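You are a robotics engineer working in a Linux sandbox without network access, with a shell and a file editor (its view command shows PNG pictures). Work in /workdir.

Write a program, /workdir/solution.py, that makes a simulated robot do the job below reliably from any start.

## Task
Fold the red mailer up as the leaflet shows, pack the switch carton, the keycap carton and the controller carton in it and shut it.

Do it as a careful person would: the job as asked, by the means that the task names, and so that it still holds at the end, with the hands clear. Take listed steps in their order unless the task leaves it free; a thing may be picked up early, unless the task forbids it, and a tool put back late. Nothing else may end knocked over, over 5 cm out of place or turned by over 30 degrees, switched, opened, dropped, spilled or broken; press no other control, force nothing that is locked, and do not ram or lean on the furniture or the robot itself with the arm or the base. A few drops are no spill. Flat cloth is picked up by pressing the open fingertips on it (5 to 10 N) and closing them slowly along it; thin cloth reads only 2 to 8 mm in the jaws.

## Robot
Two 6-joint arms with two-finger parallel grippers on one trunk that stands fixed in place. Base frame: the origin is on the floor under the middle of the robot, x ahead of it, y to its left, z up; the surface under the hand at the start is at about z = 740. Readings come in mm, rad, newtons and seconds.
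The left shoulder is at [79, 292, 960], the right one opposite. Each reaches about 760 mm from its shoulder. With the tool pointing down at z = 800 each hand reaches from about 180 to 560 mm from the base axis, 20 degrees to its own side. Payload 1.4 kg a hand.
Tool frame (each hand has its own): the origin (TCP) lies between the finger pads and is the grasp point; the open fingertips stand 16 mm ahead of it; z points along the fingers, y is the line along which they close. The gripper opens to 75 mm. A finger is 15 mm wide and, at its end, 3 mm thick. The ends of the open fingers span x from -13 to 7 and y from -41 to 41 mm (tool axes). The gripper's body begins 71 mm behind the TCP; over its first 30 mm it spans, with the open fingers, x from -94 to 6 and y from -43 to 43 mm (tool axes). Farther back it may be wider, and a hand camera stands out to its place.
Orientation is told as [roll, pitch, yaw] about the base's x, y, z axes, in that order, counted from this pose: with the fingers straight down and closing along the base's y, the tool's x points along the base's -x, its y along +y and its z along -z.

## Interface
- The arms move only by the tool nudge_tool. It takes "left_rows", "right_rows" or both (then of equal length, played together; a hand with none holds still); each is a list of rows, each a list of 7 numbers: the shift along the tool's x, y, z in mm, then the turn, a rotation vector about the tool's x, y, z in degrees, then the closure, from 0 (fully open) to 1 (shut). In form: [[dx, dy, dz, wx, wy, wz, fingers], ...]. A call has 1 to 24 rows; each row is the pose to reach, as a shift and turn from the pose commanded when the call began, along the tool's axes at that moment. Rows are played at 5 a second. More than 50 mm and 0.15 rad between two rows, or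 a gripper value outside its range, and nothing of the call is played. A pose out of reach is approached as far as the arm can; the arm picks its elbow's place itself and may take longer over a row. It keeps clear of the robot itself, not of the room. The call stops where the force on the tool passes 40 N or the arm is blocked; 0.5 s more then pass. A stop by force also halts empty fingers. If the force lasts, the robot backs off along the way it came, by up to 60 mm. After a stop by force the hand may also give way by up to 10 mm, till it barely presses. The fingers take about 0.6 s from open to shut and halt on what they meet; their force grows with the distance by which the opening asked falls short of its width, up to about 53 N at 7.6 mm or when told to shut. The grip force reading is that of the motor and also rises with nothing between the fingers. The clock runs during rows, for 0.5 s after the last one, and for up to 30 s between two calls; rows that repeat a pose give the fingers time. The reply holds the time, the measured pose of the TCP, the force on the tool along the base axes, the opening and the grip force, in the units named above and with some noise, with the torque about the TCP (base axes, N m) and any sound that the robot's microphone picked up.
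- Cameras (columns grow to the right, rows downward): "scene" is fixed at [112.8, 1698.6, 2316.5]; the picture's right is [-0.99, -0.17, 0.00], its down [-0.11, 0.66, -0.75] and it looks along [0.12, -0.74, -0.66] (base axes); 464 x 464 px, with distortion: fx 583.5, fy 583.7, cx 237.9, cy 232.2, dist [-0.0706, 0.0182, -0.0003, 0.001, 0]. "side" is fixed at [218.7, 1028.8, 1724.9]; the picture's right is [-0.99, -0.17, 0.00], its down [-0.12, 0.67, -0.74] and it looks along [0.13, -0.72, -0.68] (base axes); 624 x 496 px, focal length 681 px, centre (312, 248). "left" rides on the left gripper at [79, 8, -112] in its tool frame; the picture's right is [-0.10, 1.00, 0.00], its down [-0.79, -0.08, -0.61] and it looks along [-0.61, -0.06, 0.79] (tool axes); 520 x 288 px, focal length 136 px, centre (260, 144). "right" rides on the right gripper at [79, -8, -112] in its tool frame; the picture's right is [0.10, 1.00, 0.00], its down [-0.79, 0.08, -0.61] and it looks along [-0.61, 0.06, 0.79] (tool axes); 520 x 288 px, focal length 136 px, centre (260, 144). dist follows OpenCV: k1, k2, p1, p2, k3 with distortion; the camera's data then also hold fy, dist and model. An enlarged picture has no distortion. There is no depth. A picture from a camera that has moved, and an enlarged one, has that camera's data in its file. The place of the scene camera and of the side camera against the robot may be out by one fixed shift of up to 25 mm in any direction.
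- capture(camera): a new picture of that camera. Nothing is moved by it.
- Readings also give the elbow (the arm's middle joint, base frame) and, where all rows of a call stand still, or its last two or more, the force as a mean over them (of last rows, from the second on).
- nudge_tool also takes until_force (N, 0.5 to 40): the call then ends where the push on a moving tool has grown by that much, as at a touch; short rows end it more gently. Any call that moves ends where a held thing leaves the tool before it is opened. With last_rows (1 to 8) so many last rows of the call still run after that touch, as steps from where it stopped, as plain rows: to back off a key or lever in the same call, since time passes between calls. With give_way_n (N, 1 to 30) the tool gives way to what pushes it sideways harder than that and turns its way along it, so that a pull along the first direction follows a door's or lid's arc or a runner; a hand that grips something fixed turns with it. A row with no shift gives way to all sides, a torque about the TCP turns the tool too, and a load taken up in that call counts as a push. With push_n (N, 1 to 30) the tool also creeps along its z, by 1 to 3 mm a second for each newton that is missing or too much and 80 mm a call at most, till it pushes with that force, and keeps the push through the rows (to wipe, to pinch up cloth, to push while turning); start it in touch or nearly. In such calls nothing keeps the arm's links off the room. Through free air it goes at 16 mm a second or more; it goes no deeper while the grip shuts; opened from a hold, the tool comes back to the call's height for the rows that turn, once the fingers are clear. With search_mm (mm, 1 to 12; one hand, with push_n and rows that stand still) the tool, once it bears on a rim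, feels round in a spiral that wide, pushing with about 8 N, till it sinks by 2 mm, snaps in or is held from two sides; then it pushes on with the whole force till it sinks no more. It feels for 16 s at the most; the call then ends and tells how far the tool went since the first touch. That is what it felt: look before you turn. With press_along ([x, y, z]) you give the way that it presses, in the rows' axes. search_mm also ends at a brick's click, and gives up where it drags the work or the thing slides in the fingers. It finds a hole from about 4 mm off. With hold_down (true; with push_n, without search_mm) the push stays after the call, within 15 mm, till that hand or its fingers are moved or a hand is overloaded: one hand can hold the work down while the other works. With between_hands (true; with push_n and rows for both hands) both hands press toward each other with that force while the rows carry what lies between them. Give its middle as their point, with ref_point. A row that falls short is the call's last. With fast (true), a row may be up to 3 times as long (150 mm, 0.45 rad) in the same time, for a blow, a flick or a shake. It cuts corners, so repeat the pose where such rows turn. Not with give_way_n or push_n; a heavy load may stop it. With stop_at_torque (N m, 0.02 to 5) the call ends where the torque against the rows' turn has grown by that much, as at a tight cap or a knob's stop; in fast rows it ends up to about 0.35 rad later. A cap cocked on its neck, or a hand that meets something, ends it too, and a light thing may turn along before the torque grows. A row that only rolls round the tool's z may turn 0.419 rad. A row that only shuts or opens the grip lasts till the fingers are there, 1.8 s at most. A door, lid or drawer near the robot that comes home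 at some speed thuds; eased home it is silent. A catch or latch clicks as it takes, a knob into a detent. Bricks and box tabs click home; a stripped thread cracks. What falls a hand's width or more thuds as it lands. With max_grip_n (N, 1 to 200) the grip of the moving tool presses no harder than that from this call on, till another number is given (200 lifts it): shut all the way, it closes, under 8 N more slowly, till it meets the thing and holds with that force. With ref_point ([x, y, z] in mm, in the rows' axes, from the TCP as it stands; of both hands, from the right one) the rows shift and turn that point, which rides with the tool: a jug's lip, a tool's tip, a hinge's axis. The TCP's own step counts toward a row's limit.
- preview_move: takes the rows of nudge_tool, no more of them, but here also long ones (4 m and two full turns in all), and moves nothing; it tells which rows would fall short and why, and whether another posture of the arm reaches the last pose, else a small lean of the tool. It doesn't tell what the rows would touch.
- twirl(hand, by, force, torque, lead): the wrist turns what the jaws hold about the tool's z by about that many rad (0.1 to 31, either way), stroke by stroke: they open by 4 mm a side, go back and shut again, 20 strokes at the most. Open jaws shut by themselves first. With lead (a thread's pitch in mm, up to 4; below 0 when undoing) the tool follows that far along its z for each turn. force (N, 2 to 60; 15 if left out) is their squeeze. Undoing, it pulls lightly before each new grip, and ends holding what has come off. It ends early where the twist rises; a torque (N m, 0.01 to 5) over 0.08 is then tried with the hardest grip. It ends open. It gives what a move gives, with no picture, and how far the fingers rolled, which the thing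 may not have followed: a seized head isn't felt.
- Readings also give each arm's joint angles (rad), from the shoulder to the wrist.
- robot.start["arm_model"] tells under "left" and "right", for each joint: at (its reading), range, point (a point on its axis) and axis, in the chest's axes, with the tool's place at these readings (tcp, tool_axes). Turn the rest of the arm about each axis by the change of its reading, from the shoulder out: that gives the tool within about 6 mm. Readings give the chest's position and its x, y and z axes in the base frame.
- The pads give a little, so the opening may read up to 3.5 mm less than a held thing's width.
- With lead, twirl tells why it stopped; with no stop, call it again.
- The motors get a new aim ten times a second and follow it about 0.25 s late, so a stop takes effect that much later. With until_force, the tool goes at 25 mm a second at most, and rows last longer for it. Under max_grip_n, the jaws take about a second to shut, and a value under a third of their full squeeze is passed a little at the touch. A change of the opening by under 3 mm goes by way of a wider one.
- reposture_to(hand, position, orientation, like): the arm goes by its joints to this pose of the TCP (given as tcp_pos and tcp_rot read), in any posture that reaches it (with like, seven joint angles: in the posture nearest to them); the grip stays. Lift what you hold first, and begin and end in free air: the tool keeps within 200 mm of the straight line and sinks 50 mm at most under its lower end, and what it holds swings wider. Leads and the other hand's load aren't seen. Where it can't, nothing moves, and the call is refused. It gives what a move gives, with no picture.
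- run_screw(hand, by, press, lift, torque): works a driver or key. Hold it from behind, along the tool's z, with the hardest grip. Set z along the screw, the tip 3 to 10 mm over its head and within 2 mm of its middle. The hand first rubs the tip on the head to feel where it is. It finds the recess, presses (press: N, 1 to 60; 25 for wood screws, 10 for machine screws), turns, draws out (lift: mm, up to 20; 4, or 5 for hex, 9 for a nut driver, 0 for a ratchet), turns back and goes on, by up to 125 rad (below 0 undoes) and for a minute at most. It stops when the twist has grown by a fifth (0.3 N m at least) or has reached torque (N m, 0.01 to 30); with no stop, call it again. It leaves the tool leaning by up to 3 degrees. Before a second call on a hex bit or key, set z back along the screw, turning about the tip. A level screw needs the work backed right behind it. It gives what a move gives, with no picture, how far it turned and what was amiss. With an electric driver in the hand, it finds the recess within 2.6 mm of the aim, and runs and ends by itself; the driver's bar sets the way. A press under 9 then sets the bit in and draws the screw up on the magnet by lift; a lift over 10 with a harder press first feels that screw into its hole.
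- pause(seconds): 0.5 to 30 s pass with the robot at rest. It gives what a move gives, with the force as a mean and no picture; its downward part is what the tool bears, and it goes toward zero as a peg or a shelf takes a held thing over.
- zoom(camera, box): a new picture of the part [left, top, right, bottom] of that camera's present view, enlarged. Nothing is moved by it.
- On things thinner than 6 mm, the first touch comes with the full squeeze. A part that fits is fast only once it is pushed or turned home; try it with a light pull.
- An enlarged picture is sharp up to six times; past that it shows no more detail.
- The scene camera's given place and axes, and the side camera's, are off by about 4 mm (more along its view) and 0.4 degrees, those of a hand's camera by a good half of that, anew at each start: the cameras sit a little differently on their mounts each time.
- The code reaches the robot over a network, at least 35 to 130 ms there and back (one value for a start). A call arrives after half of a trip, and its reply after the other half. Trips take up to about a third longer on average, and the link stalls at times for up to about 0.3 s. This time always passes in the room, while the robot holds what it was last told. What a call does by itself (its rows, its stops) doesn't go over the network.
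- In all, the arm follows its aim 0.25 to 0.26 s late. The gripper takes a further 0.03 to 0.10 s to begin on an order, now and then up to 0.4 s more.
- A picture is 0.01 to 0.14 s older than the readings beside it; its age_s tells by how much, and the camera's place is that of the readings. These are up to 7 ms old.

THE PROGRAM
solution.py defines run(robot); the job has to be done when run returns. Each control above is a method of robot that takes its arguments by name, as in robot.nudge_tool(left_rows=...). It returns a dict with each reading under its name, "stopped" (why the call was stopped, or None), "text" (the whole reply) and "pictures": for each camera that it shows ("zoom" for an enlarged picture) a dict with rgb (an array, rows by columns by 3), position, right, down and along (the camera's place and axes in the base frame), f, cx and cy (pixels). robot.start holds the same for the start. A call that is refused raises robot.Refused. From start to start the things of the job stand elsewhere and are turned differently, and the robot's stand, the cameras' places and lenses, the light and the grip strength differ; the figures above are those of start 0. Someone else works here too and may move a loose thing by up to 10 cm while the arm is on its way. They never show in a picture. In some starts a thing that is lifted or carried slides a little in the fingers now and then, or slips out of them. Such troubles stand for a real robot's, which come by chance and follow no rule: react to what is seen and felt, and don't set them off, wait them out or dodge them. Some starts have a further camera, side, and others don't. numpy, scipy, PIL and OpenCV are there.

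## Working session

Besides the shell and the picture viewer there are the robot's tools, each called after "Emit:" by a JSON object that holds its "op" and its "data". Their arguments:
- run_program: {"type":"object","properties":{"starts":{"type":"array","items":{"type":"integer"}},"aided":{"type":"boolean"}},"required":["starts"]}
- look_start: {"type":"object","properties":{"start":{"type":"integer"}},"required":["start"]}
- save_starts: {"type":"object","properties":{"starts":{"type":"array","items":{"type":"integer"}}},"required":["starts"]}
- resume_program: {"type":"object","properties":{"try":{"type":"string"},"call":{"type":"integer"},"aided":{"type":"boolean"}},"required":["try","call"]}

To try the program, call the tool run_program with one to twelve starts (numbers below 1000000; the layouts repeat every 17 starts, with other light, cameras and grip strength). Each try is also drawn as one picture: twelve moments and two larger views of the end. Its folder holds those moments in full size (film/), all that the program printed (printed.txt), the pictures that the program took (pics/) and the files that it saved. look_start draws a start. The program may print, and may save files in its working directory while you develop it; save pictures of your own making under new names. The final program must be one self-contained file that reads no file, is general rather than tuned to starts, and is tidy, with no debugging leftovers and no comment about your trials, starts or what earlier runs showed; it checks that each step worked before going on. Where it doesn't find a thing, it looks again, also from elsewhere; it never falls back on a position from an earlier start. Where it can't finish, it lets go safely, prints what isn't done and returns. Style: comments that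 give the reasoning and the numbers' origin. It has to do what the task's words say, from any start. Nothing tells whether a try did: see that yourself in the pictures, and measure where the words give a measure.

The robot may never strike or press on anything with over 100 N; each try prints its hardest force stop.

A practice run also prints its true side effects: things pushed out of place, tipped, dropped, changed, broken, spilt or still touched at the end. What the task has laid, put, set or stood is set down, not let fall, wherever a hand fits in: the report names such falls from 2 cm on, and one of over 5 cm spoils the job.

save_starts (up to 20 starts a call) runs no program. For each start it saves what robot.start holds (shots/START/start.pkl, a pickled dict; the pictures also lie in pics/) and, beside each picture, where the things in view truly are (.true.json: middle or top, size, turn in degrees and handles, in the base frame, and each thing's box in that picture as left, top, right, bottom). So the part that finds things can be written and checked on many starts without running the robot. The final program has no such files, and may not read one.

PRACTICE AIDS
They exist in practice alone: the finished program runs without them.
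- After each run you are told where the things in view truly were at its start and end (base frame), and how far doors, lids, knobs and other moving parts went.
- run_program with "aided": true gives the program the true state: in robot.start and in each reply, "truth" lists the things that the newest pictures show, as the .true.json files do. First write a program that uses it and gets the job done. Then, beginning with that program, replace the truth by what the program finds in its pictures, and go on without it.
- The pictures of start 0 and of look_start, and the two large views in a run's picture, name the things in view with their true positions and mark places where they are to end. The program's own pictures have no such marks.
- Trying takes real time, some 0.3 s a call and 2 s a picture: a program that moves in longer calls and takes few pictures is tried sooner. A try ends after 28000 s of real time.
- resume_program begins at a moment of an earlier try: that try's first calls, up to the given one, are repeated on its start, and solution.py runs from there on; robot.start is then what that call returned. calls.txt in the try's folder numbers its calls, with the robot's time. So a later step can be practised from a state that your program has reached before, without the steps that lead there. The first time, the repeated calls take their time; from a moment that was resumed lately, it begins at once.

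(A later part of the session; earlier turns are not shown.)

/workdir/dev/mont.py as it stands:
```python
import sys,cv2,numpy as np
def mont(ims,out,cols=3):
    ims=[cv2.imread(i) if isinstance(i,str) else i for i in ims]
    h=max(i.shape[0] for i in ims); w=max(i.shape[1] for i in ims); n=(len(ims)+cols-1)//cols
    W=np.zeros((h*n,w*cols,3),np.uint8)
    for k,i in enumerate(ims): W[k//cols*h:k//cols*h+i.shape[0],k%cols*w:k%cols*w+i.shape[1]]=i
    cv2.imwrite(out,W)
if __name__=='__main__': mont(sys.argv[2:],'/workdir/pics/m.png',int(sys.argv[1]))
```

```bash
cd /workdir; cat src/h_tray.py
```

```text
# ------------------------------------------------------------------------------- folding the tray
# Measured on the card: a crease yields at about 190 N mm (front and back wall), 175 (lid), 163 (tuck),
# 110 (side wall) and 95 (wing). It goes to 140 degrees at most and springs back to about half of its
# farthest angle, so walls and ears are bent all the way and then rest at a little over 80 degrees.

FRONT_CREASE = crease('front')[0]
SETTLE = 4      # seconds for which a crease is held at its farthest


def pinching(panel, point, slant, out=0, lean=90, **rest):
    """The fingers on both faces of a panel. They reach in from its side, slanted toward its crease;
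    `out` draws them back along themselves."""
    return Way(apply(panel, np.add(point, (out * cos(slant), out * sin(slant), 0))),
               panel[:3, :3] @ rz(slant) @ held(lean), **rest)


def lift_back(rig):
    """Raise the back wall from the table, with the lid as its lever.

    No finger fits under flat card, so the right one presses against the far edge of the lid's wing
    and takes it up by friction. That lasts to 40 degrees and leaves the lid 8 degrees up, enough to
    get under it for two further passes. The left hand holds the blank down.
    """
    def push(back, turn, along, part, lift=None, reach=196):
        fold = {'back': back, 'lid': np.interp(back, [0, 14, 25], [0, 10, 9])}
        place = on_panel(fold, 'right wing', (103, reach, CARD))
        out = unit((place - crease('back')[0]) * [0, 1, 1])
        lift = np.interp(back, [0, 14, 25], [0, 2, 1.5]) if lift is None else lift
        # The wing's edge is slanted, so a part of the push goes sideways.
        return Way(place, turn, -along * (out + [0.3 * out[1], 0, 0]) + lift * np.cross([1, 0, 0], out), part)

    low, steep, upright = held(8, 18, -10), held(15, 10, -10), held(20)
    end, shank = np.array([6, 0, 13]), np.array([6, 0, 2])
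    middle, flap = ((5, -20, CARD), held(30, 0, 90)), ((142, 15, CARD), held(35, -5))
    angle = rig.fold.get('back', 0)
    rig.move('right', Way((190, 170, 110), held(12, 15), gap=0))
    if angle < 28:
        behind = [Way((106, 215, 60), low, part=end), Way((105, 206, 9), low, part=end)]
        rig.move_both({'right': behind, 'left': pin(*middle, 18)})
        if angle < 6:
            rig.move('right', Way((105, 203, CARD), low, (0, 0, -1), end),
                     *[Way((103, 196, CARD), low, force, end) for force in ((-0.5, -2, -1), (-1.2, -4.5, -1))],
                     *[push(back, held(8, max(18, back + 14), -10), 4.5, end)
                       for back in (0, 1, *range(2, 18, 2), 18, 21, 24, 27, 31, 35, 39)],
                     shifted(push(39, held(8, 45, -10), 0, end), (5, 15, 10)), *behind)
        rig.move('right', Way((103, 196, 19), low, (-1, -3, 0), shank),
                 *[push(back, low, 4, shank) for back in (10, 14, 18, 24, 30, 38, 46)],
                 *[push(back, steep, max(0, (78 - back) / 8), shank) for back in range(54, 95, 8)],
                 *[push(back, steep, 0, shank, 0, reach)
                   for back, reach in ((80, 196), (65, 199), (50, 204), (27, 212))])
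        angle = 35
        # The lid is about to swing over the base, so the left hand moves out to the side flap.
        rig.move('left', Way(np.add(middle[0], (0, 0, 37)), middle[1]), *land(*flap, 18, 37))
    else:
        rig.move_both({'right': [shifted(push(angle - 8, steep, 0, shank, 0, 210), (u, 0, 0)) for u in (60, 0)],
                       'left': pin(*flap, 18)})
    rig.move('right', *[push(back, steep, np.interp(back, [60, 80], [2, 0]), shank, (back - angle + 8) / 42)
                        for back in np.linspace(angle - 8, 90, 8)],
             *[push(back, upright, 0, (6, 0, 15), reach=184) for back in (100, 110, 120, 130, 140, 144)])
    rig.wait(SETTLE)
    rig.move('right', *[push(back, upright, 0, (6, 0, 15), 0, 184) for back in (130, 115, 100, 85, 70, 60)])
    rig.move_both({'right': [Way((200, 110, 140), upright), Way((200, -20, 140), upright)], 'left': unpin(*flap)})
    rig.fold.update({'back': 81, 'right wing': 8})


def start_front(rig):
    """Lift the front wall's edge off the table: hold that wall down and tip the rest up by the lid."""
    start, lid = rig.fold['back'], rig.fold.get('lid', 0)

    def hold(tipped, back, pull=0, **rest):
        # The wing is taken a little bent, which keeps the wrist off its limit.
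        wing = panel_poses({'back': back, 'lid': lid, 'right wing': 17})['right wing']
        panel = about(FRONT_CREASE, rx(tipped)) @ wing
        return pinching(panel, (110, 170, CARD / 2), 30, force=pull * panel[:3, 1], part=ZERO, **rest)

    aside, wall = Way((230, 0, 160), held(25, 5, 60), gap=45), ((40, -72, CARD), held(35, 22, 90))
    rig.move_both({'right': [aside, *[hold(0, start, out=out) for out in (70, 45, 20, 0, 0)]],
                   'left': [Way((100, -90, 70), wall[1]), *land(*wall, 15)]})
    rig.grip(['right'], 0, 25, 2)
    # The back crease is opened meanwhile, or the lid would come over the left hand.
    rig.move('right', *[hold(tipped, np.interp(tipped, [0, 55], [start, 55]), min(3, tipped / 4.3))
                        for tipped in (5, 13, 20, 30, 40, 48, 55)])
    rig.wait(SETTLE)
    rig.move('right', hold(45, 58, 2), hold(35, 61, 1), hold(25, 63))
    rig.move('left', *unpin(*wall)[:3], Way((120, -90, 90), wall[1]))
    rig.move('right', hold(12, 64), hold(0, 65), hold(0, 65))
    rig.grip(['right'], 45, rows=2)
    rig.move('right', hold(0, 65, out=30), hold(0, 65, out=60), aside)
    rig.fold.update(front=24, back=66)


def raise_front(rig):
    """Wedge a finger under the front wall and bend the wall inward, over the finger that holds the base."""
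    start, base = rig.fold['front'], ((28, 22, CARD), held(22, 6, 90))

    def push(angle, moment=0, along=0):
        pitch = np.interp(angle, [35, 70, 95, 125], [28, 18, 20, 45])
        out, inward = rx(-angle) @ [0, -1, 0], rx(-angle) @ [0, 0, 1]
        # While the finger's face (14 degrees off its axis) is steeper than the wall, it bears on the wall's edge.
        wedge = max(0, 104 - pitch - angle)
        tip = FRONT_CREASE + [27, 0, 0] + (58 - 14 * cos(wedge)) * out - (CARD / 2 + 14 * sin(wedge)) * inward
        return Way(tip, held(43, pitch, 90), moment / (58 if wedge > 2 else 43) * inward - along * out, (1, -2.2, 16))

    # The right hand waits aside for ten rows, till the left one is down.
    shifts = [(50, -20, 80)] * 10 + [(8, -16, 14), (0, -9, 0)]
    rig.move_both({'right': [shifted(push(start), shift) for shift in shifts], 'left': pin(*base, 21)})
    angles = [*np.arange(start, 58, 10), *[angle for angle in (65, 75, 85, 95, 105, 117, 129, 141) if angle > start]]
    rig.move_both({'right': [push(angle, min(270, 9 * (angle - start)), np.interp(angle, [25, 55, 75], [2, 1.5, 0]))
                             for angle in angles],
                   'left': [Way(*base, (0, -2, -21), sole(base[1]))]})
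    rig.wait(5 * SETTLE)
    rig.move_both({'right': [push(130, 200), push(115, 130), push(100, 60), push(85), push(72),
                             Way((72, -100, 110), held(30, 15, 90))],
                   'left': [Way(*base, (0, 0, -19), sole(base[1]))] * 9 + unpin(*base)})
    rig.fold['front'] = 82


def behind_lid(rig, back, force=0, out=0):
    """A finger behind the lid, next to its wing. The lid's crease gives 2.5 degrees for each newton."""
    place = on_panel({'back': back, 'lid': rig.fold.get('lid', 0) + 2.5 * force}, 'lid', (92 + out, 172, -2.5))
    return Way(place, rx(np.interp(back, [75, 110, 140], [-5, 12, 22])) @ held(62, 0, 90), rx(back) @ [0, 0, force])


def raise_back(rig):
    """Bend the back wall all the way inward once more: it was drawn outward while the front wall was lifted."""
    start, flap, push = rig.fold['back'], ((142, 5, CARD), held(35)), partial(behind_lid, rig)
    rig.move_both({'right': [Way((230, 20, 130), held(45, 5, 60)), push(start - 6, out=65), push(start - 6)],
                   'left': pin(*flap, 18)})
    rig.move('right', *[push(back, 2.6 * (back - start) / (140 - start)) for back in np.linspace(start, 142, 8)])
    rig.wait(SETTLE)
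    rig.move('right', *[push(back, max(0, (back - 82) / 25)) for back in (130, 115, 100, 85, 72)])
    rig.move_both({'right': [push(72, out=65), Way((230, 0, 150), held(25, 5, 50))], 'left': unpin(*flap)})
    rig.fold['back'] = 82


def fold_ears(rig, hand):
    """Turn the two ears of one side inward, each with a fingertip that goes round its crease."""
    def push(end, angle, force=0, radius=34):
        normal = np.array([sin(angle), end * cos(angle), 0])
        place = np.array([90 + radius * cos(angle), end * (53 - radius * sin(angle)), 13]) + 5 * normal
        return Way(place, held(40, np.interp(angle, [40, 120], [0, 18]) * (end > 0), -62), -force * normal)

    base, turn = ((25, 12, CARD), held(25, 17, 90)), held(40, 0, -62)
    holding = pin(*base, 19)
    for name, end in ((f'{hand} back ear', 1), (f'{hand} front ear', -1)):
        if rig.fold.get(name, 0) < 74:
            outside = [Way((185, 40 * end, 90), turn), Way((160, 70 * end, 35), turn), push(end, -18, radius=38)]
            rig.move_both({hand: outside, OTHER[hand]: holding})
            holding = holding[-1:]
            rig.move(hand, *[push(end, angle, 2.2) for angle in (10, 30, 50, 70, 90, 110, 125, 141)])
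            rig.wait(SETTLE)
            rig.move(hand, push(end, 125, 1.4), push(end, 105, 0.6), push(end, 85), push(end, 60),
                     Way((150, 25 * end, 30), turn))
            rig.fold[name] = 80
    rig.move_both({hand: [Way((185, -30, 100), turn)], OTHER[hand]: unpin(*base)})


def side_stands(rig, hand):
    return rig.fold.get(f'{hand} outer', 0) > 82


def on_side(rig, hand, above=0, press=0, gap=None, tipped=0):
    """The fingers astride a side of the tray, be it two ears or a finished wall, with their tips on the card.
    The pitch keeps their back off the lid. `tipped` turns the tray about that side's crease."""
    tip = about(np.array([93.0, 0, 0]), ry(tipped))
    place = 89.8 if side_stands(rig, hand) else 94, 13, CARD + above
    return Way(apply(tip, place), tip[:3, :3] @ held(0, 38), (0, 0, -press), (6, 0, 16), gap)


def shift_mailer(rig, goal):
    """Bring the mailer to a pose: under the fingertips while its flaps lie flat, later by the finished right
    wall (above the cartons) or, if that has sprung open, by both left ears."""
    def astride(above, gap=None):
        if hand == 'left':
            return on_side(rig, hand, 6 + above, gap=gap)
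        return Way((89.8, -30, 32 + above), held(0, 17), gap=gap)

    if rig.fold.get('right outer', 0) < 20:
        drag(rig, goal)
        return
    hand = 'right' if side_stands(rig, 'right') else 'left'
    rig.move(hand, shifted(astride(75, 28), (30, -20, 0)), astride(60), astride(0), astride(0))
    rig.grip([hand], 0, 25)
    start, rig.box = rig.box, goal
    rig.move(hand, *[rig.resolve(hand, astride(0), blend(start, goal, share)) for share in (0.25, 0.5, 0.75, 1, 1, 1)])
    rig.move(hand, astride(0, 28), astride(60), shifted(astride(75), (30, -20, 0)), max_grip_n=200)


def hold_side(rig, hand):
    """Take the tray by one side, so that the other hand can work on the opposite one.

    A side wall closes only if front and back stand at 83 degrees or more; else the ears' corners are in
    its way. The front wall is nudged up to where it can rest. The back wall cannot rest that steeply,
    so it is held upright while its ear is clamped. The lid's wing is then brushed back, out of the flap's way.
    """
    def before_front(angle, force=0):
        out, inward = rx(-angle) @ [0, -1, 0], rx(-angle) @ [0, 0, 1]
        place = FRONT_CREASE + [50, 0, 0] + 44 * out - CARD / 2 * inward
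        return Way(place, held(35, 20, 90), force * inward, (1, -2.2, 16))

    def before_wing(v, force=0, out=0):
        return Way((114 + out, v, 120 + out / 2), rx(15) @ held(62, 0, 90), (0, force, 0))

    def clamp():
        # The fingertips slide over the card's creases as they close, so the press is eased for that.
        rig.move(hand, on(0, 8), on(0, 8))
        rig.grip([hand], 0, 40)

    on, other = partial(on_side, rig, hand), OTHER[hand]
    rig.move(hand, shifted(on(85, gap=30), (25, -30, 0)), *map(on, (65, 13, 7, 3.5)), on(0, 2), on(0, 18))
    if side_stands(rig, hand):
        clamp()
        return
    aside, in_front = Way((240, 20, 110), held(50, 5, 80)), shifted(before_front(55), (110, -25, 60))
    nudge = (58, 0), (75, 0.5), (85, 1.2), (90, 1.5), (90, 1.5), (84, 0.6), (76, 0), (62, 0)
    rig.move(other, in_front, shifted(before_front(55), (20, -10, 10)), *[before_front(*step) for step in nudge],
             in_front, aside, behind_lid(rig, 60, out=65),
             *[behind_lid(rig, *step) for step in ((60, 0), (72, 0.3), (80, 0.5), (85, 0.6), (85, 0.6))])
    clamp()
    rig.move(other, behind_lid(rig, 76), behind_lid(rig, 76, out=65), before_wing(25, out=45), before_wing(25),
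             before_wing(45, 0.3), *[before_wing(61, 0.7)] * 2, before_wing(45), before_wing(35, out=60))


# The side flaps are worked a little before their middle, where the fingers' back stays off the lid.
FLAP_V, FLAP_TURN = -8, held(55, 26)
ASTRIDE = Way((89.6, FLAP_V + 6, 14), held(0, 26))      # the fingers on both faces of a double wall


def under_flap(angle, force=2):
    """A finger on the outer wall's part of a side flap."""
    out, inward = ry(-angle) @ [1, 0, 0], ry(-angle) @ [0, 0, 1]
    return Way([93, FLAP_V, CARD / 2] + 44 * out - 3.5 * inward, FLAP_TURN, force * (inward - 0.35 * out))


def get_under_flap(rig, hand):
    """Bring a finger under a side flap, for which the other hand tips the tray by 8 degrees."""
    def at(u, z):
        return Way((u, FLAP_V, z), FLAP_TURN)

    other = OTHER[hand]
    rig.move_both({hand: [at(255, 80), at(245, 15), at(245, 15)], other: [on_side(rig, other, 0, 6, tipped=8)]})
    rig.move(hand, at(195, 9))
    # Leaning 2 degrees the other way, that hand then keeps the whole base down.
    rig.move_both({hand: [at(190, 20)], other: [on_side(rig, other, 0, 10), on_side(rig, other, 0, 18, tipped=-2)]})


def straddle(upper, lower, force=ZERO):
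    """Open fingers on a side flap, each at its (u, z). The upper one bends the inner wall with `force`,
    the lower one keeps the outer wall up against that and against its crease's 90 N mm."""
    upper, lower = (np.array([u, FLAP_V, z]) for u, z in (upper, lower))
    span = upper - lower
    gap, keep = np.linalg.norm(span), max(0, (90 + np.cross(upper - [93, 0, CARD / 2], force)[1]) / lower[2])
    return Way(upper, held(np.degrees(np.arctan2(span[2], -span[0])), 26), force, (1, gap / 2, 16), gap,
               [((-keep, 0, 0), (1, -gap / 2, 16))])


def roll_flap(rig, hand):
    """Raise a side flap and bend its end over the ears, till the fingers stand astride the double wall."""
    bent = max(0, rig.fold.get(f'{hand} top', 0) + rig.fold.get(f'{hand} inner', 0))

    def rolled(angle, low):
        top = np.array([np.interp(angle, [0, 90], [93, 86]), 0, np.interp(angle, [0, 90], [66, 60])])
        out, inward = ry(-angle) @ [0, 0, 1], ry(-angle) @ [-1, 0, 0]
        upper = top + 42 * out - np.interp(angle, [45, 150], [3.5, 1.5]) * inward
        return straddle(upper[::2], (95, low), np.interp(angle, [bent, 45 + 1.4 * bent], [0, 2.6]) * inward)

    if bent < 50:
        rig.move(hand, Way((180, FLAP_V, 30), FLAP_TURN, (-0.7, 0, 0.5)),
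                 Way((155, FLAP_V, 36), FLAP_TURN, (-1, 0, 0.3)), *map(under_flap, (50, 65, 80, 88)))
        begin = [straddle((96, 102), (130, 50), (-1, 0, 0)), straddle((80, 101), (113, 48), (-1.5, 0, -0.5)),
                 rolled(45, 42)]
    else:
        # A flap that has sprung open is still bent. Its end is left alone till it is well past the ears.
        begin = map(straddle, ((140, 84), (102, 88), (88, 91), (72, 88), (66, 84)),
                    ((165, 32), (127, 33), (112, 39), (95, 42), (94, 42)))
    rig.move(hand, *begin, rolled(70, 42), rolled(90, 42), rolled(110, 40), rolled(130, 32))
    rig.clicked = False
    rig.move(hand, rolled(150, 25), *[shifted(ASTRIDE, (-10, 0, 0), (-1, 0, -1))._replace(gap=32)] * 2)


def seat_wall(rig, hand):
    """Squeeze the double wall. Leaning inward, the fingers then shear the inner wall down till its tabs click."""
    rig.move(hand, shifted(ASTRIDE, (-6, 0, 0))._replace(gap=0), *[ASTRIDE] * 3, max_grip_n=40)
    for grip, lean, down in ((5, -5, 0), (5, -5, 12), (20, -6, 24), (20, -10, 24)):
        if not rig.clicked:
            rig.move(hand, Way(ASTRIDE.place, held(lean, 26), (0, 0, -down)), max_grip_n=grip)
    rig.move(hand, ASTRIDE, ASTRIDE._replace(gap=26), shifted(ASTRIDE, (0, -28, 66)))


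def press_wall(rig, hand):
    """The tabs take before they are quite home. The fingers' flat end, laid across the wall's top, does the rest."""
    top = (92, -15, 62), held(4, 0, 90)
    pressing = land(*top, 20)
    rig.move(hand, Way((125, -50, 100), held(10, 20, 30), gap=0), *pressing, pressing[-1], *unpin(*top)[:2],
             Way((140, -40, 110), held(10, 15, 45)))
    rig.pressed.add(hand)


def roll_side(rig, hand):
    """Make one side wall, while the other hand holds the tray by the opposite side."""
    other = OTHER[hand]
    rig.pressed.discard(hand)
    hold_side(rig, other)
    if not side_stands(rig, hand):
        get_under_flap(rig, hand)
        roll_flap(rig, hand)
        seat_wall(rig, hand)
    press_wall(rig, hand)
    rig.move(other, *[on_side(rig, other, 0, 2)] * 3, on_side(rig, other, 2, gap=26), on_side(rig, other, 65),
             shifted(on_side(rig, other, 85), (25, -30, 0)), max_grip_n=200)
    finished = {'outer': 90, 'top': 81, 'inner': 99, 'front ear': 90, 'back ear': 90}
    rig.fold.update({f'{hand} {name}': angle for name, angle in finished.items()}, front=84, back=86)


def side_done(rig, hand):
    return side_stands(rig, hand) and hand in rig.pressed
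```

```bash
cd /workdir; python3 dev/mont.py 2 runs/112_start324/pics/308_left.png runs/112_start324/pics/309_right.png runs/112_start325/pics/318_left.png runs/112_start325/pics/319_right.png; cat runs/112_start327/calls.txt | sed -n 150,260p | tr '\n' ';'; ls runs/112_start327/pics | grep png | tr '\n' ' '; ls runs/112_start327/film
```

```text
150 284.6 s nudge_tool;151 289.2 s pause;152 291.0 s nudge_tool;153 293.0 s nudge_tool;154 295.4 s nudge_tool;155 300.0 s pause;156 301.8 s nudge_tool;157 304.2 s nudge_tool;158 307.9 s nudge_tool;159 308.0 s capture;160 308.1 s capture;161 310.8 s nudge_tool;162 310.8 s capture;163 310.9 s capture;164 313.4 s nudge_tool;165 319.8 s nudge_tool;166 320.6 s nudge_tool;167 323.0 s nudge_tool;168 327.6 s pause;169 329.4 s nudge_tool;170 331.4 s nudge_tool;171 333.8 s nudge_tool;172 338.4 s pause;173 340.2 s nudge_tool;174 342.7 s nudge_tool;175 346.4 s nudge_tool;176 346.5 s capture;177 346.6 s capture;178 349.2 s nudge_tool;179 349.3 s capture;180 349.4 s capture;181 351.8 s nudge_tool;182 356.2 s nudge_tool;183 361.8 s nudge_tool;184 366.3 s nudge_tool;185 367.8 s nudge_tool;186 369.9 s nudge_tool;187 373.6 s nudge_tool;188 378.4 s nudge_tool;189 379.3 s nudge_tool;190 380.7 s nudge_tool;191 382.8 s nudge_tool;192 387.4 s nudge_tool;193 389.3 s nudge_tool;194 391.1 s nudge_tool;195 393.6 s nudge_tool;196 394.7 s nudge_tool;197 396.5 s nudge_tool;198 397.7 s nudge_tool;199 399.9 s nudge_tool;200 400.7 s reposture_to;201 402.8 s nudge_tool;202 403.5 s reposture_to;203 406.1 s nudge_tool;204 406.2 s capture;205 406.3 s capture;206 408.9 s nudge_tool;207 409.0 s capture;208 409.1 s capture;209 411.6 s nudge_tool;210 417.2 s nudge_tool;211 422.7 s nudge_tool;212 427.3 s nudge_tool;213 428.7 s nudge_tool;214 430.9 s nudge_tool;215 434.5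 s nudge_tool;216 439.2 s nudge_tool;217 440.2 s nudge_tool;218 441.6 s nudge_tool;219 446.5 s nudge_tool;220 447.7 s nudge_tool;221 449.5 s nudge_tool;222 450.8 s nudge_tool;223 452.0 s nudge_tool;224 453.2 s nudge_tool;225 454.4 s nudge_tool;226 457.7 s nudge_tool;227 463.2 s nudge_tool;228 466.6 s nudge_tool;229 469.8 s nudge_tool;230 472.2 s nudge_tool;231 472.3 s capture;232 472.4 s capture;233 475.0 s nudge_tool;234 475.1 s capture;235 475.2 s capture;236 477.7 s nudge_tool;237 483.1 s nudge_tool;238 484.5 s nudge_tool;239 486.7 s nudge_tool;240 489.5 s nudge_tool;241 490.5 s nudge_tool;242 491.9 s nudge_tool;243 493.9 s nudge_tool;244 499.1 s nudge_tool;245 501.0 s nudge_tool;246 502.8 s nudge_tool;247 504.1 s nudge_tool;248 505.3 s nudge_tool;249 508.1 s nudge_tool;250 513.6 s nudge_tool;251 517.1 s nudge_tool;252 520.3 s nudge_tool;253 522.8 s nudge_tool;254 522.8 s capture;255 522.9 s capture;256 525.6 s nudge_tool;257 525.7 s capture;258 525.8 s capture;259 528.4 s nudge_tool;260 535.8 s nudge_tool;000_left.png 000_right.png 000_scene.png 000_side.png 001_left.png 002_right.png 005_zoom.png 006_zoom.png 007_left.png 008_right.png 011_left.png 012_right.png 015_left.png 016_right.png 018_left.png 019_right.png 022_left.png 023_right.png 025_left.png 026_right.png 029_left.png 030_right.png 032_left.png 033_right.png 036_left.png 037_right.png 039_left.png 040_right.png 042_left.png 043_right.png 046_zoom.png 056_left.png 057_right.png 060_zoom.png 070_left.png 071_right.png 073_zoom.png 078_zoom.png 088_left.png 089_right.png 096_left.png 097_right.png 116_left.png 117_right.png 123_left.png 124_right.png 138_left.png 139_right.png 141_left.png 142_right.png 149_left.png 150_right.png 159_left.png 160_right.png 162_left.png 163_right.png 173_left.png 174_right.png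 176_left.png 177_right.png 192_left.png 193_right.png 195_left.png 196_right.png 211_left.png 212_right.png 214_left.png 215_right.png 242_left.png 243_right.png 245_left.png 246_right.png 272_left.png 273_right.png 275_left.png 276_right.png 296_left.png 297_right.png 300_left.png 301_right.png 304_zoom.png 314_left.png 315_right.png 318_zoom.png 328_left.png 329_right.png 331_zoom.png 342_left.png 343_right.png 352_left.png 353_right.png 368_left.png 369_right.png 391_left.png 392_right.png 394_left.png 395_right.png 00_0s.png
01_24s.png
02_62s.png
03_89s.png
04_114s.png
05_144s.png
06_216s.png
07_281s.png
08_356s.png
09_447s.png
10_618s.png
11_695s.png
```

View /workdir/pics/m.png

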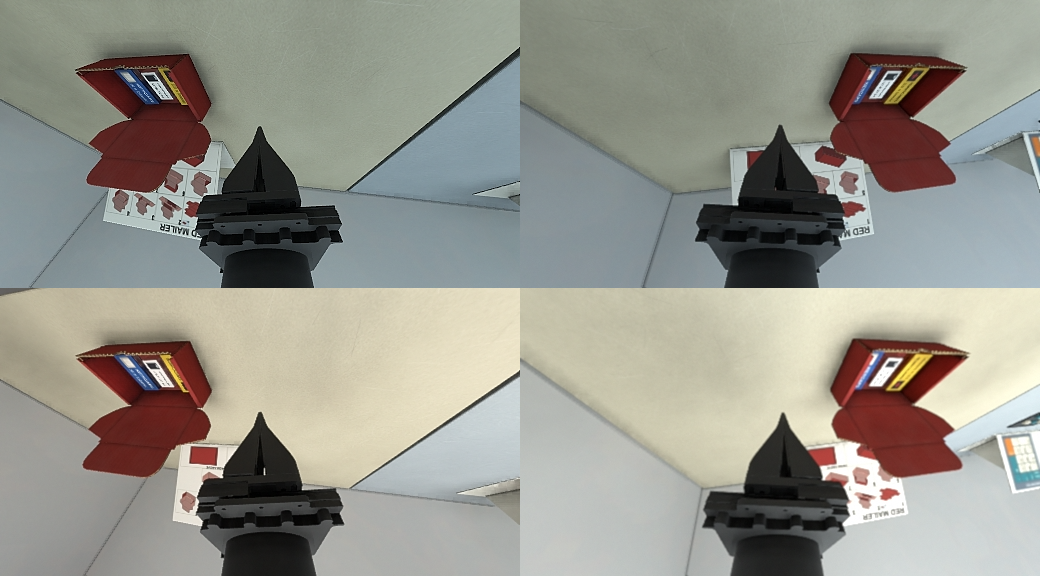

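```bash
cd /workdir; python3 - <<'E'
import cv2,sys
sys.path.insert(0,'dev')
from mont import mont
d='runs/112_start327/pics/'
ims=[]
for n in ('192_left','193_right','211_left','212_right','242_left','243_right'):
    im=cv2.imread(d+n+'.png')
    x=40 if 'left' in n else 260
    ims.append(cv2.resize(im[20:220,x:x+220],None,fx=2.2,fy=2.2,interpolation=cv2.INTER_CUBIC))
mont([ims[0],ims[2],ims[4],ims[1],ims[3],ims[5]],'pics/m.png',3)
E
```

```text
(no output)
```

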